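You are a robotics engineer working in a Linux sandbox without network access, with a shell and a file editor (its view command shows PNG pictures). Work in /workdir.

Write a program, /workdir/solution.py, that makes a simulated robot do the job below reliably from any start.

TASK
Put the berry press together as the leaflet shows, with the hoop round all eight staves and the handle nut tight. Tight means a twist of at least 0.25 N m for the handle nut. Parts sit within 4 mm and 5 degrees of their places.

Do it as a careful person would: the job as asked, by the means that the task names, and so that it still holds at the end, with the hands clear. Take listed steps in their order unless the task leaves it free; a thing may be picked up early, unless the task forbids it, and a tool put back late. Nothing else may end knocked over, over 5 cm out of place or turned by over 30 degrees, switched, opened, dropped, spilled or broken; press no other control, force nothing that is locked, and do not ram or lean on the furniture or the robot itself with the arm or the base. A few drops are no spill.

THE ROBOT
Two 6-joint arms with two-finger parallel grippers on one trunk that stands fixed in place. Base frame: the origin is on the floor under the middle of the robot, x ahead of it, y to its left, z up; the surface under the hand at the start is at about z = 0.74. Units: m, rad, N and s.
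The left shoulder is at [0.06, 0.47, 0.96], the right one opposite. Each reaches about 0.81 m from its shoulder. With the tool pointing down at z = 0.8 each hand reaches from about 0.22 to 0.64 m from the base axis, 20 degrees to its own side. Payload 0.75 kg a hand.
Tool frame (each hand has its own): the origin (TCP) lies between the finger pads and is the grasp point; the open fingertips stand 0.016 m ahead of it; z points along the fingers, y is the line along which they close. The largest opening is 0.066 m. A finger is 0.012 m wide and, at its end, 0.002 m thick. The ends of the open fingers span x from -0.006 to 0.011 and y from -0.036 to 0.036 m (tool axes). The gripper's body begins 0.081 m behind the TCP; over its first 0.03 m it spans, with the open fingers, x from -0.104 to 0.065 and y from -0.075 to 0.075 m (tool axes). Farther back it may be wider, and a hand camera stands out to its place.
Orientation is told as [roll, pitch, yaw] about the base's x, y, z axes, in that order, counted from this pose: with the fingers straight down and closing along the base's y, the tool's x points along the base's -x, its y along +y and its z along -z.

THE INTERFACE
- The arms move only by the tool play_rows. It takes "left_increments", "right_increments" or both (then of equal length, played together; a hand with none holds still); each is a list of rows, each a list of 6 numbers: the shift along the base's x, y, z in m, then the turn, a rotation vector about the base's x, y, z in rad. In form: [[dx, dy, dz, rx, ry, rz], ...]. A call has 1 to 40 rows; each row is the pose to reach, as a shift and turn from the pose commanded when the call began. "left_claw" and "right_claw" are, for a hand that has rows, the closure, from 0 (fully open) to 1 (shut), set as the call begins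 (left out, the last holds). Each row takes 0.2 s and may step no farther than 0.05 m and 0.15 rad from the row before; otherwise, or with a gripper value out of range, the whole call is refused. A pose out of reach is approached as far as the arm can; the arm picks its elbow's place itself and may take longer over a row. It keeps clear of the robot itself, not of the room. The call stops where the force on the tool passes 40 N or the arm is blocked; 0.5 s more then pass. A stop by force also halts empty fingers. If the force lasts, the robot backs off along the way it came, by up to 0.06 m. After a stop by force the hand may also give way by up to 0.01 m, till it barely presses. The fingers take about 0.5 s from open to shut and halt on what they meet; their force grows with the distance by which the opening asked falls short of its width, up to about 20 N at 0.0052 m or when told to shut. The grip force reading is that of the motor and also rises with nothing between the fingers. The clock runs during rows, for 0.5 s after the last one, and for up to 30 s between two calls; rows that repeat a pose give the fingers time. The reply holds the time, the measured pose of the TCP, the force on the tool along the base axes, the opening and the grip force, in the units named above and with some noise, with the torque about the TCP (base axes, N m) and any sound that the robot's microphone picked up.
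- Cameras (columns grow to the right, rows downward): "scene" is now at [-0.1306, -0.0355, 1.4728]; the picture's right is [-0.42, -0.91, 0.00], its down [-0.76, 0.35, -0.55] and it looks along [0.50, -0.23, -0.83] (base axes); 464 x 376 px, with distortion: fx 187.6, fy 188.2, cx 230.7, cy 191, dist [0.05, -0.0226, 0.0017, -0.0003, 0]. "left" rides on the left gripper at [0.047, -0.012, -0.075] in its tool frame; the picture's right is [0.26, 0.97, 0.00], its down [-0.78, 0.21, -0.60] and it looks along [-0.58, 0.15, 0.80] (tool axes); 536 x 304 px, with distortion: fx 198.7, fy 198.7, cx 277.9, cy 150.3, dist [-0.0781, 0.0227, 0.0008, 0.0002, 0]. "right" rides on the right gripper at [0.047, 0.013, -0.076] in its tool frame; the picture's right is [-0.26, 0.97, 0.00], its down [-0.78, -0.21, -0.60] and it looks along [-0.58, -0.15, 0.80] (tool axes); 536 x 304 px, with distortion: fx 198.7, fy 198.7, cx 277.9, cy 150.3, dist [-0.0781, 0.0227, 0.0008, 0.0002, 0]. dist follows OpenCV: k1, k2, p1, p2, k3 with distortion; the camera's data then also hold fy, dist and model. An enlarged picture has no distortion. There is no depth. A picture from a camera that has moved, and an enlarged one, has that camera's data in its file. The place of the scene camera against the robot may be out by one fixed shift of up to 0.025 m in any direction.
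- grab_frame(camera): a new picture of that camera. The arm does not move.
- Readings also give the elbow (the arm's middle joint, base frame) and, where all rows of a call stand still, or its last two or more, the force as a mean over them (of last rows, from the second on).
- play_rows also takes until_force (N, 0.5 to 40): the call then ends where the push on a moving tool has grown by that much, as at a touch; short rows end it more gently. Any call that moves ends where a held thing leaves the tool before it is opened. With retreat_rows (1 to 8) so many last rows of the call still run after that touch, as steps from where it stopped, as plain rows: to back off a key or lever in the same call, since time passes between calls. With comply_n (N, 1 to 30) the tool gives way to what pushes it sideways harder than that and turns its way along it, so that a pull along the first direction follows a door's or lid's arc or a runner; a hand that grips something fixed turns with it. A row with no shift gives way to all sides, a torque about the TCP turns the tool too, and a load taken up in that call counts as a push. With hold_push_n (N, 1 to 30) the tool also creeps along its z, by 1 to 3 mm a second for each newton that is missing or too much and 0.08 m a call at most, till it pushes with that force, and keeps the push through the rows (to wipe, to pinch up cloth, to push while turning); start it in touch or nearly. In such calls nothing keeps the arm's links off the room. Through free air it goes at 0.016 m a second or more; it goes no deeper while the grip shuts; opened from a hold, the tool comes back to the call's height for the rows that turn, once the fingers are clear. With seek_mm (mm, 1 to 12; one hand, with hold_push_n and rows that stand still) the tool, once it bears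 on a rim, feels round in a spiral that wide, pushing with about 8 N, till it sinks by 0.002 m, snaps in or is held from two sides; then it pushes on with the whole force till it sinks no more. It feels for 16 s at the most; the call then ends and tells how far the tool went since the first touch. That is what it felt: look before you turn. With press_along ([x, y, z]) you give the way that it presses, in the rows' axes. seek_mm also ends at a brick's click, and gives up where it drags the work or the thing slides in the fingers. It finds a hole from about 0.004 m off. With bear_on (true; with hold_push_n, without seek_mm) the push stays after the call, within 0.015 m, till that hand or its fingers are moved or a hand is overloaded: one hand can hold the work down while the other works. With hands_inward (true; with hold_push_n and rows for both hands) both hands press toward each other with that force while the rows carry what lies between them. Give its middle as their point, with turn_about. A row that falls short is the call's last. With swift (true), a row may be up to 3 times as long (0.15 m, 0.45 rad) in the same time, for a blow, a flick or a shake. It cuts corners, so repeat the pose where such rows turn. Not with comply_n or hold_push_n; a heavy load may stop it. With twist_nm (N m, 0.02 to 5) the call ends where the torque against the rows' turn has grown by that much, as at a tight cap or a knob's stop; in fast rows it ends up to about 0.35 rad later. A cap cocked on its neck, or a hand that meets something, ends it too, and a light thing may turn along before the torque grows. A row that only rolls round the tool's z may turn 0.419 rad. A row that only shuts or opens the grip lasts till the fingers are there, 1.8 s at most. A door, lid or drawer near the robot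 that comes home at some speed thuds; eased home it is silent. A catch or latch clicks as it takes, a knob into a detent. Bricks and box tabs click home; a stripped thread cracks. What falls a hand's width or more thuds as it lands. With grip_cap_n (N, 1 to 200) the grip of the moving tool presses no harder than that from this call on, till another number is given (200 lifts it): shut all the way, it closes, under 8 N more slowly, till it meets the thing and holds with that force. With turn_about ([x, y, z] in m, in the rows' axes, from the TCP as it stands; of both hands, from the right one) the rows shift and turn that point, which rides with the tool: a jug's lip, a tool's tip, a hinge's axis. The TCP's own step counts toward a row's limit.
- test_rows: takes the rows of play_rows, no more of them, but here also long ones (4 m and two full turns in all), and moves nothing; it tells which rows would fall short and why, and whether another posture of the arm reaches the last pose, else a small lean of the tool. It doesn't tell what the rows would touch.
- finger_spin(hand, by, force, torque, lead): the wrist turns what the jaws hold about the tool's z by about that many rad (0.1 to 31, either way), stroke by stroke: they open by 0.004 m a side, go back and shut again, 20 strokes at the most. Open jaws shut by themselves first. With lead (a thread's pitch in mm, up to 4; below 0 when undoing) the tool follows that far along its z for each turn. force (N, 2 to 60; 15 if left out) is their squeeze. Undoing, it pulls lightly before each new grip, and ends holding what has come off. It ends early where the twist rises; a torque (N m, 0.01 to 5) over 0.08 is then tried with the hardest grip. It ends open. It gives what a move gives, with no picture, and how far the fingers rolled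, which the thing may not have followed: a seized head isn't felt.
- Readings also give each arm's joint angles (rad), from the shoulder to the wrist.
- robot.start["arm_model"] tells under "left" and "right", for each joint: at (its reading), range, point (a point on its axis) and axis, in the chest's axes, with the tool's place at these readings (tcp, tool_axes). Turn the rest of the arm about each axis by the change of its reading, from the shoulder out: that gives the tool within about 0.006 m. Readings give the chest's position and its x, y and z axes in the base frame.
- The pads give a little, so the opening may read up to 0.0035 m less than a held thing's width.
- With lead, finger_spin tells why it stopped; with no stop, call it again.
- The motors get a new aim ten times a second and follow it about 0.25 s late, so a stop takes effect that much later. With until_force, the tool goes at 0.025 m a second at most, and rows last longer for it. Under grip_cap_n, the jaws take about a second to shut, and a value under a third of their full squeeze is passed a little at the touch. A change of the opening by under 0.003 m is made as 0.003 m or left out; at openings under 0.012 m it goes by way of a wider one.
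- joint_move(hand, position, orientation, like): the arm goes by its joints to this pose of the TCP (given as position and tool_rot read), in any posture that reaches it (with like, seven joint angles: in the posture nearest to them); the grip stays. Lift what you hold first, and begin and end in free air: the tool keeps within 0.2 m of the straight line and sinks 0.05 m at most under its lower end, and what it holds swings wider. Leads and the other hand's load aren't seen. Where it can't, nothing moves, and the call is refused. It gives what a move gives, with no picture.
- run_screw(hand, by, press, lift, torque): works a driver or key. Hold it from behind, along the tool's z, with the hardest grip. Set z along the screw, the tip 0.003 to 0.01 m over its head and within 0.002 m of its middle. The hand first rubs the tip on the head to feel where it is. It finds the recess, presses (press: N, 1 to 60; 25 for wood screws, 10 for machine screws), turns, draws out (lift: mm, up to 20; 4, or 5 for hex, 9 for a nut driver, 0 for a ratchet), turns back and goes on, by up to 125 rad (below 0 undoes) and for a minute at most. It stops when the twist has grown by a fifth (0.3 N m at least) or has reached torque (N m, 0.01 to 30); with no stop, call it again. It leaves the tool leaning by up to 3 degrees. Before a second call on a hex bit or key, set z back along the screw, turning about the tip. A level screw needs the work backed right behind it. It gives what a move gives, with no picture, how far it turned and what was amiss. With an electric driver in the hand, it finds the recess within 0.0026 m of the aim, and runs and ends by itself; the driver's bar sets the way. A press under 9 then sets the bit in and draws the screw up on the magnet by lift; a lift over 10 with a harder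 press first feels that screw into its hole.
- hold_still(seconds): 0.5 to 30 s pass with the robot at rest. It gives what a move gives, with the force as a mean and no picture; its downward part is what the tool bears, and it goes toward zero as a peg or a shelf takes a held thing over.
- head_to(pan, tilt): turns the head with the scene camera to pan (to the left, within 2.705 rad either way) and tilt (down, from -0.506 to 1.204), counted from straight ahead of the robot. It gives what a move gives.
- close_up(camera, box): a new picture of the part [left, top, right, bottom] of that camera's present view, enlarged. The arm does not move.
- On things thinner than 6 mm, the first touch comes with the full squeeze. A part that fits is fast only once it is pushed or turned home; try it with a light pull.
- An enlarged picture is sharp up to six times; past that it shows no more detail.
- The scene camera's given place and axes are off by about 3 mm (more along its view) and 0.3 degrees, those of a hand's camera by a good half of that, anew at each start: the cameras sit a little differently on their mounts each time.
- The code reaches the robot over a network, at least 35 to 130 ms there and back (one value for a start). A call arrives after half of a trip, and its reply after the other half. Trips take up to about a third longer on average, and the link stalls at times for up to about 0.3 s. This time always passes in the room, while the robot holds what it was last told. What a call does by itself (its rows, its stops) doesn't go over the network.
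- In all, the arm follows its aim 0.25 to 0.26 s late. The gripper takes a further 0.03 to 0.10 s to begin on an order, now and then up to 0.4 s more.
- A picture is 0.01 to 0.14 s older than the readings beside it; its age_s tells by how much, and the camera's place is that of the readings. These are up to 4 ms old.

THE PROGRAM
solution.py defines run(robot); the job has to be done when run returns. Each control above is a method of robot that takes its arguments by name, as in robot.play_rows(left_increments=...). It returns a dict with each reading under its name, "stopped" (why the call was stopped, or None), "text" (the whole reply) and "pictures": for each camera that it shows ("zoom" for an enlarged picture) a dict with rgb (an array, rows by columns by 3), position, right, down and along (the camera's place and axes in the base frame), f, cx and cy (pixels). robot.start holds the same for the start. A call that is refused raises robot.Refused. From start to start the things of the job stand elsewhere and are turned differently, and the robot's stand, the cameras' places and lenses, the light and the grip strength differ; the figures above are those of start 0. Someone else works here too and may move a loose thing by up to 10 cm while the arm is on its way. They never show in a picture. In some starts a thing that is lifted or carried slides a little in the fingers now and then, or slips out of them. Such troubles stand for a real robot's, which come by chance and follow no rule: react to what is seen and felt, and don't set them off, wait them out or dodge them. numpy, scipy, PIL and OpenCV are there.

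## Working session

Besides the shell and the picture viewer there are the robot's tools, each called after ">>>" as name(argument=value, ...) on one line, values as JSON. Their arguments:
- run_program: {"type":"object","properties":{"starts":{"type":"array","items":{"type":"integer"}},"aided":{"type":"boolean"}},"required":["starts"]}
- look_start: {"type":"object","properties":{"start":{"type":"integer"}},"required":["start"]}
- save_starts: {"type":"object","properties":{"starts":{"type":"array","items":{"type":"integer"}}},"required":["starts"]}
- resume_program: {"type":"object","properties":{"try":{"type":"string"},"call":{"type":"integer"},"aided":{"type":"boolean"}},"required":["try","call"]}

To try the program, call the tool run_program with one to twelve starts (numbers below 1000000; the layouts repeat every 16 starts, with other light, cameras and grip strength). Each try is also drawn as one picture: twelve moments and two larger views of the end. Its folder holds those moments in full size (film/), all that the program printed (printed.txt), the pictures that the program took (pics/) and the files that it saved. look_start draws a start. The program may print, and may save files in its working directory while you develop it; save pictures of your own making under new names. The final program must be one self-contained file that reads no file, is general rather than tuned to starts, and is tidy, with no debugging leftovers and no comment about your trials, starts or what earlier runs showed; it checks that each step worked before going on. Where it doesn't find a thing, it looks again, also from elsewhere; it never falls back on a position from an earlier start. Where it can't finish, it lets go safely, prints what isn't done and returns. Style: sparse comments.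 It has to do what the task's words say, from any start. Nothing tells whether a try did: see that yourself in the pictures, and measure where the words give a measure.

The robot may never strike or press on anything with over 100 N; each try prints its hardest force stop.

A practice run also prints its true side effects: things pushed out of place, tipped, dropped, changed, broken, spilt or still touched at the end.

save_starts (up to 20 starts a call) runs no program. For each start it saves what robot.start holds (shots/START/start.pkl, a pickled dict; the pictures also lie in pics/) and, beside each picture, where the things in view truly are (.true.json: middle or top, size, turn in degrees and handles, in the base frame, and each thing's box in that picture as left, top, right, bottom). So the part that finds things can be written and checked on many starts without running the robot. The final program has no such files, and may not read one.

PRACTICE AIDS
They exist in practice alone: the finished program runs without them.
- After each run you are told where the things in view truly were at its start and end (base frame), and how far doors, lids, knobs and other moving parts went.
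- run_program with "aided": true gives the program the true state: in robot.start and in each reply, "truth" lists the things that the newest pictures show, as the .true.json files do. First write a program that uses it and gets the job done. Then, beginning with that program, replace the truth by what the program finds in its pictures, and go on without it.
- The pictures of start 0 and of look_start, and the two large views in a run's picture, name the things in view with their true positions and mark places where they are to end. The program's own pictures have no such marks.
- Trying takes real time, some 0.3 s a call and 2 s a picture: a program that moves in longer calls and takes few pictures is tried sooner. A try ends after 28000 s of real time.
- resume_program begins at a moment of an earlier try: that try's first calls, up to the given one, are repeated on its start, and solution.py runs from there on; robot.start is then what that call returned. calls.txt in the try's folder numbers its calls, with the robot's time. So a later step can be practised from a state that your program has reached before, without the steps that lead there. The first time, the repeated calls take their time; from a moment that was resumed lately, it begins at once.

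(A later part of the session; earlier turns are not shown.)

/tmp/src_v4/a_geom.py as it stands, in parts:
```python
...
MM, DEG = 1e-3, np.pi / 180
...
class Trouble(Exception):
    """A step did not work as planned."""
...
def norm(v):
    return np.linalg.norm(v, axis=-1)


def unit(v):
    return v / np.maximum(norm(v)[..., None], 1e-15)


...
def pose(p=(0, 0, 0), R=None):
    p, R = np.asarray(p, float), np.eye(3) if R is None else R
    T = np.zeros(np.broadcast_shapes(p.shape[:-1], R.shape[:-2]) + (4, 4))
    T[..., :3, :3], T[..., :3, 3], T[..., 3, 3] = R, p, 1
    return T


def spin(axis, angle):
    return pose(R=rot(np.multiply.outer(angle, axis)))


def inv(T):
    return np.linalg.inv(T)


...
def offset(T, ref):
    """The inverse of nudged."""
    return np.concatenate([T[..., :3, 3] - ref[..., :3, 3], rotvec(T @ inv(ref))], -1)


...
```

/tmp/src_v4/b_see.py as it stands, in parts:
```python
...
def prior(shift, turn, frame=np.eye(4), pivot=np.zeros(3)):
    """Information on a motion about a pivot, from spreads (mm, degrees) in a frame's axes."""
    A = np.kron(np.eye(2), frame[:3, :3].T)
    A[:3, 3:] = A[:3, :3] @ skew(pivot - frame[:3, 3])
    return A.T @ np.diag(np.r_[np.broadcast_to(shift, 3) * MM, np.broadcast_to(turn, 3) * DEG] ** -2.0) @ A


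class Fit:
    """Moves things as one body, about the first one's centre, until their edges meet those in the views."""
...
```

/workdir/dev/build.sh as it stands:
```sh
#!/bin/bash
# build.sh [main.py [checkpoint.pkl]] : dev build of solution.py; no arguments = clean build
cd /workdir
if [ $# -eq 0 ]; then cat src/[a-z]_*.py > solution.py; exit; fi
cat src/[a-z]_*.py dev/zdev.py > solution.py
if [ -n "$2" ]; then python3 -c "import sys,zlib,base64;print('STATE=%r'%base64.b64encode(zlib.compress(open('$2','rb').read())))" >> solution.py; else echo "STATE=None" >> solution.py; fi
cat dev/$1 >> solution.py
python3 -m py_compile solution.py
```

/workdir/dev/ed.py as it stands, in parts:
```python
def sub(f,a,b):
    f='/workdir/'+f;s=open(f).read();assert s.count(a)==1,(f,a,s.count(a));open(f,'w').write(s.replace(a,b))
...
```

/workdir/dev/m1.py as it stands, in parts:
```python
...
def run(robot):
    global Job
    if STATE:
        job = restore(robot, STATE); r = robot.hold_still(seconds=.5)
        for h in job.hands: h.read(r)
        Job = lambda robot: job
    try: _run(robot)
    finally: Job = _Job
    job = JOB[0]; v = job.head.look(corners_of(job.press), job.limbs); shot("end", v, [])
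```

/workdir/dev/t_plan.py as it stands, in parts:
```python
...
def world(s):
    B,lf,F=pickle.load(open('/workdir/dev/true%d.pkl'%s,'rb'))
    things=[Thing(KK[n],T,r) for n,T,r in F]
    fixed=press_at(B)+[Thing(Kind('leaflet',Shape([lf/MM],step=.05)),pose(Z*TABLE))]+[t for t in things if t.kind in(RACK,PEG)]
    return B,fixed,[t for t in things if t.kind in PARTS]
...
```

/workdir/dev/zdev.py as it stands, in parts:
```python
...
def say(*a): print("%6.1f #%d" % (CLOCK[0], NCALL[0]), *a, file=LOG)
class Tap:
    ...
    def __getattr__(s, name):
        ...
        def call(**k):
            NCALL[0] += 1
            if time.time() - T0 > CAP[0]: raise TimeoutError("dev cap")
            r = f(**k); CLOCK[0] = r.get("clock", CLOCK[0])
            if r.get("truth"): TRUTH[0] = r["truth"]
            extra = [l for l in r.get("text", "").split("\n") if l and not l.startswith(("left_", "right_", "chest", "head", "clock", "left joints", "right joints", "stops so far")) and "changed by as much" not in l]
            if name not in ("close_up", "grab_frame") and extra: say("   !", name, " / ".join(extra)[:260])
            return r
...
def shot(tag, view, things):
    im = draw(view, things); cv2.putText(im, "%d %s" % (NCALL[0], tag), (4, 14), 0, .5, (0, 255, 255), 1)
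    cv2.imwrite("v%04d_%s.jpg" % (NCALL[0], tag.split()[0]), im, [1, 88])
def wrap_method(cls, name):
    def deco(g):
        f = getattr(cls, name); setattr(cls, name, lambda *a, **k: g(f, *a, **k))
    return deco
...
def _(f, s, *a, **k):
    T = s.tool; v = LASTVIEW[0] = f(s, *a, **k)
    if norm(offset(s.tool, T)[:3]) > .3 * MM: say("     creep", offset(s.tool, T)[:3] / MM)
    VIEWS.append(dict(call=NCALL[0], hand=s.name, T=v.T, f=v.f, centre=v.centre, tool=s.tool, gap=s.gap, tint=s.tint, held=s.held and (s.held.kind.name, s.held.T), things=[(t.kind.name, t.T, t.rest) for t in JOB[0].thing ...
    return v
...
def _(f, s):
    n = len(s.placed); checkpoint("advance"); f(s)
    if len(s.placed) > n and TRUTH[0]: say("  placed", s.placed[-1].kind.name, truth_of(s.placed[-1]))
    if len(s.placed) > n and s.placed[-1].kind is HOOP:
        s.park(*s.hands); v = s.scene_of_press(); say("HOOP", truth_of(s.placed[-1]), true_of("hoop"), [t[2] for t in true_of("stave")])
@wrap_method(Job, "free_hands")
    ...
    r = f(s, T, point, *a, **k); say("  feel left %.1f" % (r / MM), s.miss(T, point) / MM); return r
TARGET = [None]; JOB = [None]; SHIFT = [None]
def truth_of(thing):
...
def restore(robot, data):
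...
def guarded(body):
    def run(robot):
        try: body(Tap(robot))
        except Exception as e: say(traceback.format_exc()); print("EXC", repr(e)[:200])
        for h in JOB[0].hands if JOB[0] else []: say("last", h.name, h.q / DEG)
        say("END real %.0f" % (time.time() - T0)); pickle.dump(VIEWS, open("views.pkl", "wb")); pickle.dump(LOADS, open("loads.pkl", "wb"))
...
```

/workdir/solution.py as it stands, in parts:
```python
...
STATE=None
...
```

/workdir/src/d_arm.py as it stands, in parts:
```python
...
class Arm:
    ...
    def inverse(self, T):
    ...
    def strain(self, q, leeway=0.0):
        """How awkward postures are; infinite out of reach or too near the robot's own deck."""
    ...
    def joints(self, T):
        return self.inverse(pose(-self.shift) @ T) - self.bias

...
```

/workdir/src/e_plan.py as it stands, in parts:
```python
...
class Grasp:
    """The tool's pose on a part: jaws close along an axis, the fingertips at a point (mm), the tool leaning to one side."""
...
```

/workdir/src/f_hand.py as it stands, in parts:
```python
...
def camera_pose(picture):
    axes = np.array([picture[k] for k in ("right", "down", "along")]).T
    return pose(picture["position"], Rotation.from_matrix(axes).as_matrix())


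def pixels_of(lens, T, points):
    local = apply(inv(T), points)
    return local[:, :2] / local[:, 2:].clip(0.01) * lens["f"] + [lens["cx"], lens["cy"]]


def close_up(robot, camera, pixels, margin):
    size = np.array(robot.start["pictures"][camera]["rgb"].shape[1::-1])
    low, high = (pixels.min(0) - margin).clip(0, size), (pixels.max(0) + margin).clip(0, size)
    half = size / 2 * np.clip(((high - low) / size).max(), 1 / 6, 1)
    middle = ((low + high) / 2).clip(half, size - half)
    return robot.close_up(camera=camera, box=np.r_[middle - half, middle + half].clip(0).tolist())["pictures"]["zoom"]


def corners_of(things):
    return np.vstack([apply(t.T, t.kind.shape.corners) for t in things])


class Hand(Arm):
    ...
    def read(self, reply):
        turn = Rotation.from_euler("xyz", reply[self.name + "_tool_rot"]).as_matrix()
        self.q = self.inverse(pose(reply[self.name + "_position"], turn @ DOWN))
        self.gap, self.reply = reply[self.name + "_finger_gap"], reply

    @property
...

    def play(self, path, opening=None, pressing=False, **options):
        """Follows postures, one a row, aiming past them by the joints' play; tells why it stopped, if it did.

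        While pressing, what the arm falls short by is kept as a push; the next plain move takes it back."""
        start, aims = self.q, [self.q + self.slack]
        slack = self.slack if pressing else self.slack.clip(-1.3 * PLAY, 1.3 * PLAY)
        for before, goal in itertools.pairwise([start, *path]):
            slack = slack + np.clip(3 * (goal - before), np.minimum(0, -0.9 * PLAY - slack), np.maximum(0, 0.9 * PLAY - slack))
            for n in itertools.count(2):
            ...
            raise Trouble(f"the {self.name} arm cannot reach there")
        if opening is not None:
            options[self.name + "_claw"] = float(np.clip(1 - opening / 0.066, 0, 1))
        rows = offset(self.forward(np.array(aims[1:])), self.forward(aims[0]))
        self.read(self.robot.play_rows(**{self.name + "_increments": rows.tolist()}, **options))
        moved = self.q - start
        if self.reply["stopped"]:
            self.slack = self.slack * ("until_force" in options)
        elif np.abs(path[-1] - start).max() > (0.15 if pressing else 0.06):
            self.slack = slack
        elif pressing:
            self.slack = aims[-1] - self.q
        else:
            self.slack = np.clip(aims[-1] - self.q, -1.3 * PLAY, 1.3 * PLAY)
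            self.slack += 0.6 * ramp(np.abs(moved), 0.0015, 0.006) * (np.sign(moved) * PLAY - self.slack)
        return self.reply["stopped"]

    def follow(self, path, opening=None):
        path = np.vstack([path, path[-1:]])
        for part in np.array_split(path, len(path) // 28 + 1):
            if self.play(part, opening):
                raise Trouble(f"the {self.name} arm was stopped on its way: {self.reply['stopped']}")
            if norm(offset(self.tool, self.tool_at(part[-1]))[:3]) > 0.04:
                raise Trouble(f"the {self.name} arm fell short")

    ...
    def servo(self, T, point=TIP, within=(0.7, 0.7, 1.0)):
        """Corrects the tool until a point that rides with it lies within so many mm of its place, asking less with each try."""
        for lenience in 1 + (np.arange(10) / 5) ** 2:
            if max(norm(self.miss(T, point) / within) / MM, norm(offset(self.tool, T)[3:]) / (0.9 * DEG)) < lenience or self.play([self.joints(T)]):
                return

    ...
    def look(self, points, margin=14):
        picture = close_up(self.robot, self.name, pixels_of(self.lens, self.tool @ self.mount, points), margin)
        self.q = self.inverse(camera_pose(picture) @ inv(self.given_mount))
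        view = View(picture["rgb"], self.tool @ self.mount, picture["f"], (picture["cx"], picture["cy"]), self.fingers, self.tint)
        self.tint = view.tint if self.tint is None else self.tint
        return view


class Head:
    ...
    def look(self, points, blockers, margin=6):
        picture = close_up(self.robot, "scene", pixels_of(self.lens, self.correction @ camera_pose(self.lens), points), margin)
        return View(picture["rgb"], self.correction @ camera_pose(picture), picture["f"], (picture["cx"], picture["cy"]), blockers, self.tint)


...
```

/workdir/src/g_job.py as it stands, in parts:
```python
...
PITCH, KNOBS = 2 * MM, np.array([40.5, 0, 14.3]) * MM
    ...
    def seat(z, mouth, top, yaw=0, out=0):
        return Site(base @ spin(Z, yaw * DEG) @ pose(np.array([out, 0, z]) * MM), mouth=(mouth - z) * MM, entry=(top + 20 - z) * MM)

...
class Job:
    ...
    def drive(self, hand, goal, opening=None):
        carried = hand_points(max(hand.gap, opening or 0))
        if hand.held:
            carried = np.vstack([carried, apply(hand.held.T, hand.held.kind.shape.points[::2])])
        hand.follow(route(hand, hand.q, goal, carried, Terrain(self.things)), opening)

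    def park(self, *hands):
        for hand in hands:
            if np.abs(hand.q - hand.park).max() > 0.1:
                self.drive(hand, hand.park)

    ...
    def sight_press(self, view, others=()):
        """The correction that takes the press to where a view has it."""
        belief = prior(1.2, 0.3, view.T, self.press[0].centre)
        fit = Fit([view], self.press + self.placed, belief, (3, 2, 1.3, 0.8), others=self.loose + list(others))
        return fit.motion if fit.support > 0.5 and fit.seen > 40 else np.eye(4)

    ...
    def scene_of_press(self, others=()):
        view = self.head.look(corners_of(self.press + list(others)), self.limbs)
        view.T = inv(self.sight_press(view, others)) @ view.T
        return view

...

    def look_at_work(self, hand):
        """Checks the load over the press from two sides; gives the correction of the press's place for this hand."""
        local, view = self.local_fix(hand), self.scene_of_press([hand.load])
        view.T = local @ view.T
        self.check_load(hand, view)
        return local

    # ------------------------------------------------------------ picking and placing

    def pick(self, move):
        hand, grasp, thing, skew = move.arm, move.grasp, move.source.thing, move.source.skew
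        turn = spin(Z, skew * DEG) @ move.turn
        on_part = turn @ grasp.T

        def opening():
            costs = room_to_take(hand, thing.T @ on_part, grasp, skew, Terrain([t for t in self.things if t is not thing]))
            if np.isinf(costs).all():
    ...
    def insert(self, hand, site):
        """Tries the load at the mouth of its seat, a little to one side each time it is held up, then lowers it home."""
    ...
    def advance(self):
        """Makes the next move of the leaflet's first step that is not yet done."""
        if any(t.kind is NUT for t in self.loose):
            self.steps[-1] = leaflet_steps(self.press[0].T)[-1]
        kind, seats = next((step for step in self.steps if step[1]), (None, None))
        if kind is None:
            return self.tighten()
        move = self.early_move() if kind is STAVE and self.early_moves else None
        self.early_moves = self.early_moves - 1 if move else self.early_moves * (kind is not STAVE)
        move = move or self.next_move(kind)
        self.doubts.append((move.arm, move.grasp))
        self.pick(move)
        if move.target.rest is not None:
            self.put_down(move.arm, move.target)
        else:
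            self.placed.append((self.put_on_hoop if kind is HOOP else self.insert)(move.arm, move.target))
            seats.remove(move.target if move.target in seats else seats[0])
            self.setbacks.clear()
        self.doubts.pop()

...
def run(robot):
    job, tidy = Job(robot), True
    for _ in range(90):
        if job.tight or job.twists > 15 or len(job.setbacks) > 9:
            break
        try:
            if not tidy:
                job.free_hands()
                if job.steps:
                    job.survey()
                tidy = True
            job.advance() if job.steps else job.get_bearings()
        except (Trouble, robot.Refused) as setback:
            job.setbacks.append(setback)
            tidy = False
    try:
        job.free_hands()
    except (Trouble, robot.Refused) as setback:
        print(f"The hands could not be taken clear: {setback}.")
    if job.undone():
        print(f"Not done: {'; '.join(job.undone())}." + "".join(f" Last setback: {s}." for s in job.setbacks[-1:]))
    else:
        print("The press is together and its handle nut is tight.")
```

```bash
cd /workdir; for s in 19 23 25 26; do echo "== $s"; grep -n -E "TROUBLE|CRANK|TWIST|tight|NUT|  gap|END" runs/023_start$s/log.txt | cut -c1-150 | tail -24; done
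```

```text
== 19
818:1142.4 #702 TROUBLE the right arm was stopped on its way: stopped in row 18 (right hand): the force on the tool passed its limit at 40 N (the read
820:1145.1 #704      play r 3  err [ 0.9 -4.   0.4] [-0.1 -0.2 -0.5] q 1.81 1.32 F [ 4.  -0.5  5.7]  gap 5.6 
821:1146.7 #705      play r 4  err [-0.2  5.5 -2.4] [ 0.3 -0.   0.6] q 1.70 1.44 F [-1.  -0.8 -5.8]  gap 5.9 
822:1149.0 #706      play r 7  err [ 0.6 -0.6  3.8] [ 0.3 -0.6  0.1] q 1.63 1.88 F [ 0.1  0.9 -4.6]  gap 5.9 
824:1149.0 #720 NUT sup 0.96 [([0.445, -0.35, 0.955], -142.0, 0)]
825:1149.0 #720   gap 8.51 yaw 38
826:1149.0 #720 CRANK 1478
827:1160.8 #721      play r 8  err [-1.2  0.3 -5.7] [-0.3  1.  -0.2] q 1.59 1.43 F [-9.7 -5.3 -3.4]  gap 0.0 
828:1161.8 #722      play r 1  err [ 0.7 -0.2  1. ] [-0.3 -0.3  0.1] q 1.64 1.37 F [4.7 2.5 3.6]  gap 0.0 
829:1162.8 #723      play r 1 p err [-0.2 -0.4 -0.2] [ 0.  -0.1  0.2] q 1.65 1.36 F [-0.9  1.3  1.8]  gap 0.0 
830:1164.6 #724      play r 5 u8 p err [-0.3 -1.  -0.2] [ 0.  -0.2 -0. ] q 1.71 1.28 F [2.3 0.3 4.5]  gap 0.0 
832:1170.8 #725      play r 27  err [ 0.6 -1.1  1.9] [ 0.4 -0.2 -0.2] q 1.81 1.26 F [11.   1.6  0.8]  gap 0.0 
833:1177.0 #726      play r 27  err [-2.1 11.7 -2.1] [0.3 0.1 1.1] q 1.58 1.31 F [10.5  6.8  1.7]  gap 0.0 
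834:1183.0 #727      play r 26  err [ -5.  -10.   -0.3] [-0.7  1.  -0.7] q 1.51 1.36 F [-11.3  -2.6  -2.5]  gap 0.0 
835:1189.4 #728      play r 26  err [ 5.9 -3.8  0.7] [ 0.1 -0.9 -0.5] q 1.76 1.25 F [-10.   -4.9  -1.3]  gap 0.0 
836:1195.4 #729      play r 26  err [1.9 7.  1.4] [ 0.6 -0.4  0.5] q 1.76 1.25 F [12.   3.8  0. ]  gap 0.0 
837:1201.4 #730      play r 26  err [-1.5 -4.4 -3.5] [-0.7  0.6 -0.3] q 1.49 1.34 F [12.   3.3  1.1]  gap 0.0 
838:1203.2 #731      play r 5  err [ 0.1  0.6 -2.6] [-0.1  0.4 -0.2] q 1.39 1.47 F [-0.3 -0.4 -5.9]  gap 0.0 
839:1206.2 #732      play r 10  err [ 0.9 -0.8  9.4] [ 0.2 -1.5  0.2] q 1.62 1.88 F [7.2 1.4 5.8]  gap 0.0 
841:1206.2 #733 NUT sup 0.93 [([0.445, -0.35, 0.947], 173.0, 0)]
842:1206.2 #733   gap 0.47 yaw 173
843:1206.2 #733 TWIST
861:1241.5 #749   tight True
868:1249.2 #754 END real 2489
== 23
874:1166.0 #767      play r 1  err [ 0.8 -0.7 -2.7] [-0.   0.4 -0.1] q 1.32 1.28 F [8.8 8.6 1. ]  gap 0.0 
875:1166.9 #768      play r 1  err [-0.1 -2.1 -2.6] [-0.3  0.5 -0.2] q 1.33 1.28 F [ 7.5  4.4 -0.8]  gap 0.0 
876:1167.9 #769      play r 1  err [0.2 0.6 2.6] [ 0.2 -0.7  0.3] q 1.33 1.27 F [ 7.1  5.3 -0.3]  gap 0.0 
877:1168.9 #770      play r 1 p err [-1.7  0.4  1.5] [ 0.2  0.2 -0.1] q 1.32 1.28 F [-9.4 -7.4 -2.1]  gap 0.0 
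878:1171.1 #771      play r 6 u8 p err [-1.9 -2.  -0.6] [ 0.1  0.2 -0.1] q 1.40 1.20 F [0.5 0.9 3.5]  gap 0.0 
880:1177.0 #772      play r 26  err [ 1.1 -4.6  3.9] [ 0.  -0.3 -0.3] q 1.69 1.11 F [-6.6 -7.3 -0.2]  gap 0.0 
881:1183.0 #773      play r 25  err [-3.1  7.  -1. ] [0.5 0.3 0.3] q 1.52 1.15 F [10.7  7.9  0.2]  gap 0.0 
882:1188.8 #774      play r 25  err [-1.  -1.5 -0.7] [-0.3  0.1  0.5] q 1.32 1.22 F [-11.9  -5.6  -1.6]  gap 0.0 
883:1194.6 #775      play r 25  err [ 4.8 -6.2  1.8] [-0.3 -0.4 -0.9] q 1.63 1.11 F [-6.2 -6.4  0.1]  gap 0.0 
884:1200.3 #776      play r 25  err [-2.  10.   0.3] [ 0.9 -0.1  0.6] q 1.62 1.10 F [12.8  9.9 -0.3]  gap 0.0 
885:1206.1 #777      play r 25  err [-5.4  2.  -2.5] [-0.3  0.7  0.4] q 1.33 1.21 F [4.8 6.  3.6]  gap 0.0 
886:1211.9 #778      play r 25  err [  5.7 -11.1   1.5] [-0.8 -0.5 -1. ] q 1.55 1.13 F [-8.2 -8.3  0.9]  gap 0.0 
887:1218.0 #779      play r 25  err [-2.2  2.  -1.8] [0.6 0.2 0.1] q 1.61 1.09 F [-8.2 -3.9 -2.7]  gap 0.0 
888:1219.8 #780      play r 5  err [ 1.5  0.2 -0.7] [-0.3  0.2  0.1] q 1.51 1.22 F [ 0.7 -0.2 -6. ]  gap 0.0 
889:1222.9 #781      play r 11  err [-0.5  2.2  9.7] [ 0.2 -0.9  0.2] q 1.62 1.89 F [4.5 0.2 1.8]  gap 0.0 
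891:1222.9 #782 NUT sup 0.94 [([0.445, -0.2, 0.947], -124.0, 0)]
892:1222.9 #782   gap 0.52 yaw 56
893:1222.9 #782 TWIST
906:1248.2 #793   tight False
909:1253.0 #795 NUT sup 0.93 [([0.445, -0.2, 0.946], 44.0, 0)]
910:1253.0 #795   gap -0.53 yaw 44
911:1253.0 #795 TWIST
932:1283.8 #814   tight True
939:1291.3 #819 END real 2620
== 25
1098:1428.6 #983 TROUBLE the right arm was stopped on its way: stopped in row 25 (right hand): the force on the tool passed its limit at 40 N (the rea
1100:1431.8 #985      play r 3  err [-0.1 -0.1  0. ] [ 0.1 -0.  -0.1] q 1.66 0.91 F [-0.9 -0.6  0.2]  gap 5.9 
1101:1433.5 #986      play r 5  err [-1.4  0.8  1.4] [ 0.1 -0.3  0.1] q 1.65 1.00 F [ 1.5 -0.7 -4.4]  gap 5.9 
1102:1436.6 #987      play r 11  err [1.1 3.5 8.2] [ 0.4 -1.1  0.2] q 1.62 1.88 F [-0.7  1.9 -4.9]  gap 5.9 
1104:1436.6 #1001 NUT sup 0.92 [([0.495, -0.2, 0.949], -141.0, 0)]
1105:1436.6 #1001   gap 2.18 yaw 39
1106:1436.6 #1001 CRANK 338
1107:1448.7 #1002      play r 12  err [ -2.1  -2.3 -10.5] [-0.9  0.8  0. ] q 1.22 1.35 F [-9.1 -7.7 -3.2]  gap 0.0 
1108:1449.6 #1003      play r 1  err [-0.3  0.8  0.2] [0.1 0.1 0. ] q 1.25 1.30 F [2.9 2.7 2.9]  gap 0.0 
1109:1450.7 #1004      play r 1 p err [ 0.8 -0.9  0.4] [-0.1 -0.2 -0. ] q 1.26 1.29 F [-2.1 -1.6  1.3]  gap 0.0 
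1110:1452.4 #1005      play r 5 u8 p err [0.3 0.  2.1] [-0.2 -0.1  0. ] q 1.31 1.23 F [0.9 1.8 3. ]  gap 0.0 
1112:1457.6 #1006      play r 22  err [0.5 7.2 3. ] [ 0.8 -0.1  0.4] q 1.40 1.18 F [13.8  8.7  1. ]  gap 0.0 
1113:1462.8 #1007      play r 22  err [ 0.5 -7.4 -4.1] [-0.8  0.  -0.3] q 1.21 1.26 F [12.5  8.8  1.1]  gap 0.0 
1114:1464.5 #1008      play r 5  err [ 1.2  0.9 -0.8] [-0.3  0.3 -0. ] q 1.08 1.40 F [ 0.1  0.5 -4. ]  gap 0.0 
1115:1468.3 #1009      play r 14  err [ 3.4  0.6 12.6] [ 0.3 -1.2  0.1] q 1.60 1.89 F [5.4 1.  5.3]  gap 0.0 
1117:1468.3 #1010 NUT sup 0.95 [([0.495, -0.2, 0.947], -127.0, 0)]
1118:1468.3 #1010   gap 0.24 yaw 53
1119:1468.3 #1010 TWIST
1136:1498.9 #1025   tight False
1139:1504.0 #1027 NUT sup 0.92 [([0.495, -0.2, 0.946], 41.0, 0)]
1140:1504.0 #1027   gap -0.82 yaw 41
1141:1504.0 #1027 TWIST
1161:1531.0 #1044   tight True
1168:1539.4 #1049 END real 2928
== 26
983:1266.6 #859      play r 11  err [ 5.3 -1.1  8.6] [ 0.4 -1.2 -0.2] q 1.61 1.88 F [ 6.8 -0.4  5.5]  gap 43.2 
985:1266.6 #860 NUT sup 0.92 [([0.445, -0.2, 0.958], -2.0, 0)]
986:1266.6 #860   gap 11.13 yaw 177
987:1266.6 #860 CRANK 1949
988:1271.3 #861      play r 10  err [-4.7  3.4 -5.3] [-0.7  0.7  0. ] q 1.54 1.22 F [-8.1 -6.5 -2.6]  gap 0.0 
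989:1272.2 #862      play r 1  err [ 0.5 -3.3 -0. ] [ 0.1 -0.1 -0.2] q 1.60 1.15 F [1.8 0.7 3.8]  gap 0.0 
990:1273.2 #863      play r 1  err [-0.3  0.6 -0.9] [-0.   0.6 -0.1] q 1.58 1.16 F [-8.7 -6.1 -2.5]  gap 0.0 
991:1274.2 #864      play r 1 p err [ 1.7  0.5 -2.3] [-0.  -0.2 -0.1] q 1.60 1.13 F [9.2 5.8 1.5]  gap 0.0 
992:1277.8 #865      play r 4 u8 p err [-0.1 -0.3 -1.2] [ 0.2 -0.6 -0. ] q 1.66 1.06 F [0.6 1.2 3.8]  gap 0.0 
994:1283.7 #866      play r 26  err [-3.6  6.5 -2.5] [ 0.3 -0.2  0.6] q 1.37 1.15 F [8.1 9.6 2.3]  gap 0.0 
995:1289.7 #867      play r 26  err [ 2.2 -6.9 -0.3] [-0.8 -0.3 -0.6] q 1.48 1.13 F [-9.2 -7.2 -2.1]  gap 0.0 
996:1295.7 #868      play r 26  err [ 3.7 -2.6  2.3] [ 0.2 -0.1 -0.2] q 1.72 1.05 F [ 6.6  1.5 -0.5]  gap 0.0 
997:1301.6 #869      play r 26  err [-2.6  5.9 -2.1] [0.8 0.2 0.3] q 1.54 1.08 F [9.2 6.2 0.3]  gap 0.0 
998:1307.6 #870      play r 26  err [-2.6 -1.5 -0.4] [-0.4  0.3  0.2] q 1.36 1.16 F [-11.7  -6.9  -2.1]  gap 0.0 
999:1313.3 #871      play r 25  err [ 4.2 -5.3  2.6] [-0.5 -0.6 -0.7] q 1.65 1.06 F [-6.3 -9.1 -1.2]  gap 0.0 
1000:1319.1 #872      play r 25  err [-2.5 11.1  1.2] [ 1.  -0.   0.9] q 1.66 1.04 F [13.3 10.  -0.2]  gap 0.0 
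1001:1324.9 #873      play r 25  err [ 1.2 -7.5 -6.3] [-1.2  0.7 -0.4] q 1.38 1.15 F [10.7  7.8  0.5]  gap 0.0 
1002:1326.7 #874      play r 5  err [ 0.1  1.3 -1.1] [ 0.1 -0.   0.3] q 1.29 1.27 F [ 0.4 -0.5 -4.9]  gap 0.0 
1003:1330.4 #875      play r 14  err [ 0.5  0.4 13. ] [ 0.1 -1.2 -0.3] q 1.60 1.90 F [6.6 1.5 5. ]  gap 0.0 
1005:1330.4 #876 NUT sup 0.86 [([0.445, -0.2, 0.947], -160.0, 0)]
1006:1330.4 #876   gap 0.56 yaw 20
1007:1330.4 #876 TWIST
1035:1376.6 #901   tight True
1042:1384.5 #906 END real 2799
```

```bash
cd /workdir; cat > dev/m7.py <<'EOF'
@guarded
def run(robot):
    job = restore(robot, STATE); r = robot.hold_still(seconds=.5)
    for h in job.hands: h.read(r)
    hand = job.hands[0]; c = np.array([0.445, 0.2, 0.99])
    turned = np.arange(0, 1040, 10) * DEG
    tips = c + (spin(Z, -turned) @ np.r_[KNOBS, 1])[:, :3]
    inward = unit((hand.shoulder - c) * [1, 1, 0])
    tools = pose(tips) @ Grasp(0, np.cross(Z, inward), 0 * X, inward, 18, 1).T
    if not np.isfinite(hand.strain(hand.joints(tools[0]))): tools = pose(tips) @ Grasp(0, np.cross(Z, inward), 0 * X, inward, 18, -1).T
    job.drive(hand, hand.joints(tools[0]), 0); hand.servo(tools[0])
    for part in np.array_split(hand.joints(tools[1:]), 4):
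        hand.play(part); q = hand.q; hand.read(robot.hold_still(seconds=1)); print("err mrad", (q - part[-1]) / MM, "later", (hand.q - part[-1]) / MM, "slack", hand.slack / MM)
    hand.servo(tools[0])
    for part in np.array_split(hand.joints(tools[1:]), 4):
        hand.play(part); q = hand.q; print("err mrad", (q - part[-1]) / MM, "slack", hand.slack / MM)
EOF
dev/build.sh m7.py runs/023_start22/ck0624.pkl
```

```text
(no output)
```

>>> resume_program(try="023_start22", call=669)

```text
start 22: the program ran to its end; ended at 1068 s after 25 calls; force stops 0; side effects: berry hoop is still touched; berry stave is still touched; picture: runs/028_start22/film.png
truly, at the start (base frame, m): screw sleeve middle [0.572, 0.167, 0.775], turned -116.0 degrees; oak pressing disc middle [0.346, -0.33, 0.754], turned -61.0 degrees; spacer block middle [0.612, 0.082, 0.749], turned 123.0 degrees; spacer block middle [0.322, 0.302, 0.749], turned -21.0 degrees; thrust head middle [0.3, -0.523, 0.748], turned -153.0 degrees; brass ring middle [0.44, -0.601, 0.744], turned -121.0 degrees; basket stave middle [0.277, 0.075, 0.79], turned 17.0 degrees; basket stave middle [0.26, -0.15, 0.746], turned 8.0 degrees; basket stave middle [0.283, -0.086, 0.79], turned -41.0 degrees; basket stave middle [0.35, 0.217, 0.79], turned -90.0 degrees; basket stave middle [0.298, 0.16, 0.79], turned -53.0 degrees; basket stave middle [0.608, -0.117, 0.79], turned -140.0 degrees; basket stave middle [0.415, 0.316, 0.79], turned -82.0 degrees; basket stave middle [0.493, 0.34, 0.79], turned -101.0 degrees; iron hoop middle [0.53, -0.399, 0.748], turned -6.0 degrees; handle nut middle [0.388, 0.003, 0.752], turned -93.0 degrees
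truly, at the end (base frame, m): screw sleeve middle [0.444, -0.149, 0.811], turned -90.0 degrees; oak pressing disc middle [0.346, -0.33, 0.754], turned -61.0 degrees; spacer block middle [0.612, 0.082, 0.749], turned 123.0 degrees; spacer block middle [0.322, 0.302, 0.749], turned -21.0 degrees; thrust head middle [0.3, -0.523, 0.748], turned -153.0 degrees; brass ring middle [0.44, -0.601, 0.744], turned -121.0 degrees; basket stave middle [0.486, -0.108, 0.826], turned -135.0 degrees; basket stave middle [0.387, -0.15, 0.826], turned 0.0 degrees; basket stave middle [0.503, -0.15, 0.826], turned 0.0 degrees; basket stave middle [0.446, -0.205, 0.826], turned -90.0 degrees; basket stave middle [0.445, -0.092, 0.826], turned -89.0 degrees; basket stave middle [0.405, -0.191, 0.826], turned -135.0 degrees; basket stave middle [0.486, -0.191, 0.826], turned -45.0 degrees; basket stave middle [0.404, -0.108, 0.826], turned 135.0 degrees; iron hoop middle [0.446, -0.148, 0.865], turned 90.0 degrees; handle nut middle [0.388, 0.003, 0.752], turned -93.0 degrees
err mrad [ 7.6 -8.7  9.4 -5.9 -8.1  4.9] later [ 7.7 -8.1  7.6 -6.  -6.9  5. ] slack [ 4.9  9.4 -7.2 -2.7  1.8  4.5]
err mrad [ -6.5   4.7  -5.5  10.7   1.  -11.4] later [ -6.5   3.8  -4.   10.7   0.4 -11.5] slack [ 4.9 -9.4  7.2 -2.7 -1.8  4.5]
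err mrad [-0.4  5.9  0.9 -2.1 -1.3  9.3] later [-0.5  5.1  1.9 -2.1 -1.5  9.1] slack [-4.9 -9.4  7.2  2.7 -1.8 -4.5]
err mrad [  6.3  -6.8   4.9 -10.1  -2.1   2.8] later [  6.3  -6.1   2.9 -10.1  -0.8   2.9] slack [ 2.2  9.4 -7.2 -1.5  1.8  0.9]
err mrad [ 2.4 -8.2  2.5 -1.5 -1.   3.2] slack [ 4.9  9.4 -7.2 -2.7  1.8  4.5]
err mrad [ -3.6   8.8 -14.7   8.5   9.  -12. ] slack [ 4.9 -9.4  7.2 -2.7 -1.8  4.5]
err mrad [ 1.   5.6  2.6 -7.  -5.  10. ] slack [-4.9 -9.4  7.2  2.7 -1.8 -4.5]
err mrad [  1.1 -11.7  11.6   2.6  -3.5  -4.8] slack [ 2.2  9.4 -7.2 -1.5  1.8  0.9]
```

```bash
cd /workdir; sed -n 806,818p runs/023_start19/log.txt | cut -c1-170; echo; sed -n 1083,1098p runs/023_start25/log.txt | cut -c1-170
```

```text
1116.1 #694   gap 11.52 yaw 45
1116.1 #694 CRANK 2020
1120.3 #695      play r 8  err [ 0.6  1.1 -3.4] [-0.3  0.2  0.1] q 1.60 1.43 F [-3.5 -2.1 -0.1]  gap 0.0 
1121.3 #696      play r 1  err [-1.  -1.6 -2. ] [-0.2  0.1 -0.1] q 1.66 1.37 F [2.5 2.1 3.9]  gap 0.0 
1122.4 #697      play r 1  err [-1.  -0.9 -0.9] [-0.1  0.2  0.1] q 1.66 1.37 F [-9.5 -3.9 -2.9]  gap 0.0 
1123.8 #698      play r 1 p err [0.9 0.4 1.7] [ 0.  -0.1  0.1] q 1.66 1.36 F [2.6 0.3 3.8]  gap 0.0 
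1125.7 #699      play r 5 u8 p err [-0.8 -0.4  0.2] [ 0.1 -0.3 -0.1] q 1.72 1.29 F [1.6 0.5 3.6]  gap 0.0 
1125.7 #699   feel left 0.3 [-0.8 -0.4  0.2]
1131.9 #700      play r 27  err [ 0.9 -0.3  2.8] [ 0.3 -0.1  0.2] q 1.79 1.28 F [10.8  2.1  0.9]  gap 0.0 
1138.1 #701      play r 27  err [-2.1 11.7 -2.6] [0.3 0.2 0.9] q 1.55 1.33 F [11.7  7.3  0.8]  gap 0.0 
1142.4 #702    ! play_rows stopped in row 18 (right hand): the force on the tool passed its limit at 40 N (the readings are from after the stop); the commanded pose is no
1142.4 #702      play r 27  err [-70.5 -66.4   3.8] [-4.3  2.1 -4.7] q 1.80 1.33 F [5.5 1.6 6.1]  gap 0.0 STOP
1142.4 #702 TROUBLE the right arm was stopped on its way: stopped in row 18 (right hand): the force on the tool passed its limit at 40 N (the readings are from after the 

1379.3 #972   gap 10.77 yaw 1
1379.3 #972 CRANK 1885
1384.4 #973      play r 13  err [-2.9 -1.5 -8.7] [-0.6  0.9 -0.1] q 1.32 1.10 F [-9.4 -7.6 -2.8]  gap 0.0 
1385.4 #974      play r 1  err [-0.3  0.6  0. ] [ 0.1 -0.2  0.1] q 1.36 1.04 F [0.4 0.3 3.5]  gap 0.0 
1386.3 #975      play r 1 p err [ 0.1 -0.5 -0.5] [-0.1  0.  -0.1] q 1.37 1.03 F [ 0.2 -0.3  4.2]  gap 0.0 
1388.0 #976      play r 5 u8 p err [-1.   0.  -0.8] [ 0.  -0.1  0. ] q 1.42 0.96 F [0.4 1.3 2.8]  gap 0.0 
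1388.0 #976   feel left -0.8 [-1.   0.  -0.8]
1393.8 #977      play r 25  err [ 2.1 -3.7  0.6] [-0.1 -0.4 -0.2] q 1.72 0.86 F [ 0.7 -2.  -3.6]  gap 0.0 
1399.5 #978      play r 25  err [-3.8 10.9  1.2] [0.8 0.1 0.8] q 1.49 0.93 F [10.1  8.7  3.1]  gap 0.0 
1405.3 #979      play r 25  err [-3.4 -0.2 -1.3] [-0.3  0.2  0.1] q 1.36 0.98 F [-10.9  -3.8  -0.5]  gap 0.0 
1411.0 #980      play r 25  err [ 5.2 -9.6  0.2] [-0.2 -0.1 -1. ] q 1.68 0.87 F [-7.7 -7.4 -0.6]  gap 0.0 
1416.8 #981      play r 25  err [0.2 7.3 0.9] [ 0.6 -0.2  0.4] q 1.59 0.88 F [11.8  6.7  0.9]  gap 0.0 
1422.9 #982      play r 25  err [-6.3  2.6 -1.7] [-0.4  0.3  0.6] q 1.35 0.98 F [-9.7 -3.2  0.8]  gap 0.0 
1428.6 #983    ! play_rows stopped in row 25 (right hand): the force on the tool passed its limit at 40 N (the readings are from after the stop); the commanded pose is no
1428.6 #983      play r 25  err [ 17.9 -65.8  -3.9] [-3.1  1.3 -5.2] q 1.65 0.91 F [ 8.6  5.  -0.4]  gap 0.0 STOP
1428.6 #983 TROUBLE the right arm was stopped on its way: stopped in row 25 (right hand): the force on the tool passed its limit at 40 N (the readings are from after the 
```

```bash
cd /workdir; cp -r src /tmp/src_v5; cat > /tmp/e.py <<'EOF'
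import sys; sys.path.insert(0,'/workdir/dev')
from ed import *
f='src/f_hand.py'
sub(f,'''    def play(self, path, opening=None, pressing=False, **options):''','''    def play(self, path, opening=None, pressing=False, midway=False, **options):''')
sub(f,'''        elif np.abs(path[-1] - start).max() > (0.15 if pressing else 0.06):
            self.slack = slack
        elif pressing:
            self.slack = aims[-1] - self.q
''','''        elif not midway and np.abs(path[-1] - start).max() > (0.15 if pressing else 0.06):
            self.slack = slack
        elif pressing or midway:
            self.slack = aims[-1] - self.q
''')
sub(f,'''        path = np.vstack([path, path[-1:]])
        for part in np.array_split(path, len(path) // 28 + 1):
            if self.play(part, opening):''','''        parts = np.array_split(np.vstack([path, path[-1:]]), len(path) // 28 + 1)
        for part in parts:
            if self.play(part, opening, midway=part is not parts[-1]):''')
sub(f,'''        self.gap, self.reply = reply[self.name + "_finger_gap"], reply
''','''        self.gap, self.reply, self.settled = reply[self.name + "_finger_gap"], reply, False
''')
sub(f,'''        picture = close_up(self.robot, self.name, pixels_of(self.lens, self.tool @ self.mount, points), margin)
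        self.q = self.inverse(camera_pose(picture) @ inv(self.given_mount))
''','''        if not self.settled:
            self.read(self.robot.hold_still(seconds=0.5))
            self.settled = True
        picture = close_up(self.robot, self.name, pixels_of(self.lens, self.tool @ self.mount, points), margin)
''')
f='src/g_job.py'
sub(f,'''    # ------------------------------------------------------------ picking and placing
''','''    def sits(self, view, thing):
        """Whether a view leaves room for the belief that a fitted part is in its seat."""
        others = [t for t in self.press + self.placed if t is not thing]
        fit = Fit([view], [thing], prior(1.5, 2), (3, 2, 1.3, 0.8), others=others)
        return fit.seen < 12 or fit.support > 0.4 and norm(fit.x[:3]) < 5 * MM

    def check_fitted(self, hand):
        """Sees that the part just let go has stayed in its seat."""
        thing, view = self.placed[-1], hand.look(corners_of(self.press + self.placed))
        view.T = inv(self.sight_press(view)) @ view.T
        if not self.sits(view, thing):
            self.park(hand)
            if not self.sits(self.scene_of_press(), thing):
                self.placed.pop()
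                raise Trouble(f"the {thing.kind.name} did not stay in its seat")

    # ------------------------------------------------------------ picking and placing
''')
sub(f,'''            seats.remove(move.target''','''            self.check_fitted(move.arm)
            seats.remove(move.target''')
sub(f,'''        view = self.head.look(corners_of(self.press + list(others)), self.limbs)''','''        view = self.head.look(corners_of(self.press + list(others)), self.limbs)''')
sub(f,'''        except (Trouble, robot.Refused) as setback:
            job.setbacks''','''        except Exception as setback:
            job.setbacks''')
sub(f,'''    except (Trouble, robot.Refused) as setback:
        print''','''    except Exception as setback:
        print''')
f='dev/zdev.py'
sub(f,'raise TimeoutError("dev cap")','raise KeyboardInterrupt("dev cap")')
sub(f,'except Exception as e: say(traceback','except (Exception, KeyboardInterrupt) as e: say(traceback')
sub(f,'''    if norm(offset(s.tool, T)[:3]) > .3 * MM: say''','''    if norm(offset(s.tool, T)[:3]) > 1 * MM: say''')
sub(f,'''TARGET = [None]; JOB''','''@wrap_method(Job, "sits")
def _(f, s, view, thing):
    r = f(s, view, thing); fit = LASTFIT[0]; say("  SITS%s" % ("" if view is LASTVIEW[0] else "(scene)"), thing.kind.name, r, "sup %.2f seen %d" % (fit.support, fit.seen), fit.x[:3] / MM, fit.x[3:] / DEG); return r
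def logged(f, *a, **k):
    try: return f(*a, **k)
    except Trouble: raise
    except Exception: say("BUG", traceback.format_exc()); raise
for _n in ("advance", "survey", "free_hands", "get_bearings"): wrap_method(Job, _n)(logged)
TARGET = [None]; JOB''')
sub(f,'''s.park(*s.hands); v = s.scene_of_press(); say("HOOP"''','''s.park(*s.hands); v = s.scene_of_press(); s.sits(v, s.placed[-1]); say("HOOP"''')
sub('dev/m1.py','''shot("end", v, [])''','''shot("end", v, [])
    v = job.scene_of_press()
    for t in job.placed: job.sits(v, t)''')
EOF
python3 /tmp/e.py; dev/build.sh m1.py
cd dev; export OMP_NUM_THREADS=1 OPENBLAS_NUM_THREADS=1; cat t_plan.py
```

```text
from lib import *
from multiprocessing import Pool
cv2.setNumThreads(1)
def world(s):
    B,lf,F=pickle.load(open('/workdir/dev/true%d.pkl'%s,'rb'))
    things=[Thing(KK[n],T,r) for n,T,r in F]
    fixed=press_at(B)+[Thing(Kind('leaflet',Shape([lf/MM],step=.05)),pose(Z*TABLE))]+[t for t in things if t.kind in(RACK,PEG)]
    return B,fixed,[t for t in things if t.kind in PARTS]
def desc(m):
    return '%s w%.0f tilt %.0f skew %d from %s rest %s to %s %s'%(m.arm.name[0],m.grasp.width*1e3,np.degrees(np.arccos(min(1,-(m.source.T@m.turn@m.grasp.T)[2,2]))),m.source.skew,m.source.thing.centre[:2],m.source.rest,m.target.T[:2,3],m.target.rest)
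def one(s):
    B,fixed,loose=world(s%16);job=Job.__new__(Job);job.hands=[Arm('left'),Arm('right')];job.press,job.fixed,job.placed,job.loose=fixed[:2],fixed[2:],[],loose
    if s>=16:
        r=np.random.default_rng(s)
        for h in job.hands: h.bias=r.normal(0,[1.1,.45,.55,3,1.5,2.6])*DEG
    job.area=np.zeros((0,2));job.note([]);job.doubts=[];job.steps=leaflet_steps(B);out='start %d B %s\n'%(s,B[:2,3]);t0=time.time();nm=0
    def do(m,seats):
        k=m.source.thing.kind;loose.remove(m.source.thing)
        if m.target.rest is None: job.placed.append(Thing(k,raised(m.target.T,-.015*(k is HOOP))));seats.remove(m.target if k is not NUT else seats[0])
        else: loose.append(Thing(k,m.target.T,m.target.rest))
    for kind,seats in job.steps:
        for _ in range(5*(kind is STAVE and not job.placed[1:])):
            m=job.early_move()
            if not m: break
            nm+=1;out+='  early %s %s\n'%(m.source.thing.kind.name,desc(m));do(m,[])
        for _ in range(16):
            if not seats: break
            try: m=job.next_move(kind)
            except Trouble as e:
                out+='  FAIL %s %s\n'%(e,[(t.centre[:2].round(2),t.rest) for t in loose if t.kind is kind]);job.placed+=[Thing(kind,x.T) for x in seats];seats.clear();break
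            nm+=1;k=m.source.thing.kind
            if m.cost>LIM: out+='  %s%s %.1f %s\n'%('' if k is kind else 'CLEAR ',k.name,m.cost,desc(m))
            do(m,seats)
        else: out+='  LOOP\n';break
    return out+'  moves %d time %.0f'%(nm,time.time()-t0)
LIM=float(__import__('os').environ.get('LIM',14))
if __name__=='__main__':
    for m in Pool(2).imap(one,[int(a) for a in sys.argv[1:]] or range(16)): print(m,flush=True)
```

```bash
cd /workdir/dev; export OMP_NUM_THREADS=1 OPENBLAS_NUM_THREADS=1; time LIM=16 python3 t_plan.py 2>&1 | cut -c1-130
```

```text
start 0 B [ 0.49 -0.3 ]
  early spacer r w54 tilt 9 skew 0 from [ 0.55 -0.18] rest 0 to [0.32 0.  ] 0
  moves 21 time 17
start 1 B [ 0.44 -0.15]
  moves 16 time 9
start 2 B [ 0.44 -0.15]
  early spacer r w54 tilt 14 skew 0 from [ 0.55 -0.07] rest 0 to [ 0.26 -0.08] 0
  moves 20 time 15
start 3 B [ 0.44 -0.35]
  moves 18 time 10
start 4 B [ 0.49 -0.  ]
  stave 16.0 l w6 tilt 76 skew -13 from [0.76 0.17] rest 0 to [0.32 0.04] 0
  moves 19 time 12
start 5 B [ 0.44 -0.25]
  moves 19 time 12
start 6 B [ 0.44 -0.15]
  moves 19 time 12
start 7 B [ 0.44 -0.2 ]
  moves 18 time 11
start 8 B [ 0.44 -0.15]
  moves 19 time 11
start 9 B [ 0.49 -0.2 ]
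  early stave r w6 tilt 24 skew -13 from [ 0.6  -0.13] rest 0 to [ 0.32 -0.04] 0
  early spacer r w54 tilt 24 skew 0 from [ 0.66 -0.19] rest 0 to [ 0.42 -0.36] 0
  moves 21 time 18
start 10 B [ 0.44 -0.2 ]
  moves 19 time 14
start 11 B [ 0.49 -0.05]
  moves 18 time 10
start 12 B [ 0.49 -0.15]
  moves 17 time 9
start 13 B [ 0.49 -0.3 ]
  moves 18 time 10
start 14 B [ 0.44 -0.15]
  moves 18 time 11
start 15 B [ 0.49 -0.3 ]
  early spacer r w54 tilt 14 skew 0 from [ 0.6  -0.19] rest 0 to [ 0.46 -0.58] 0
  stave 17.7 l w6 tilt 76 skew 40 from [0.72 0.07] rest 0 to [0.3 0. ] 0
  moves 20 time 14
real	1m43.676s
user	3m1.133s
sys	0m13.710s
```

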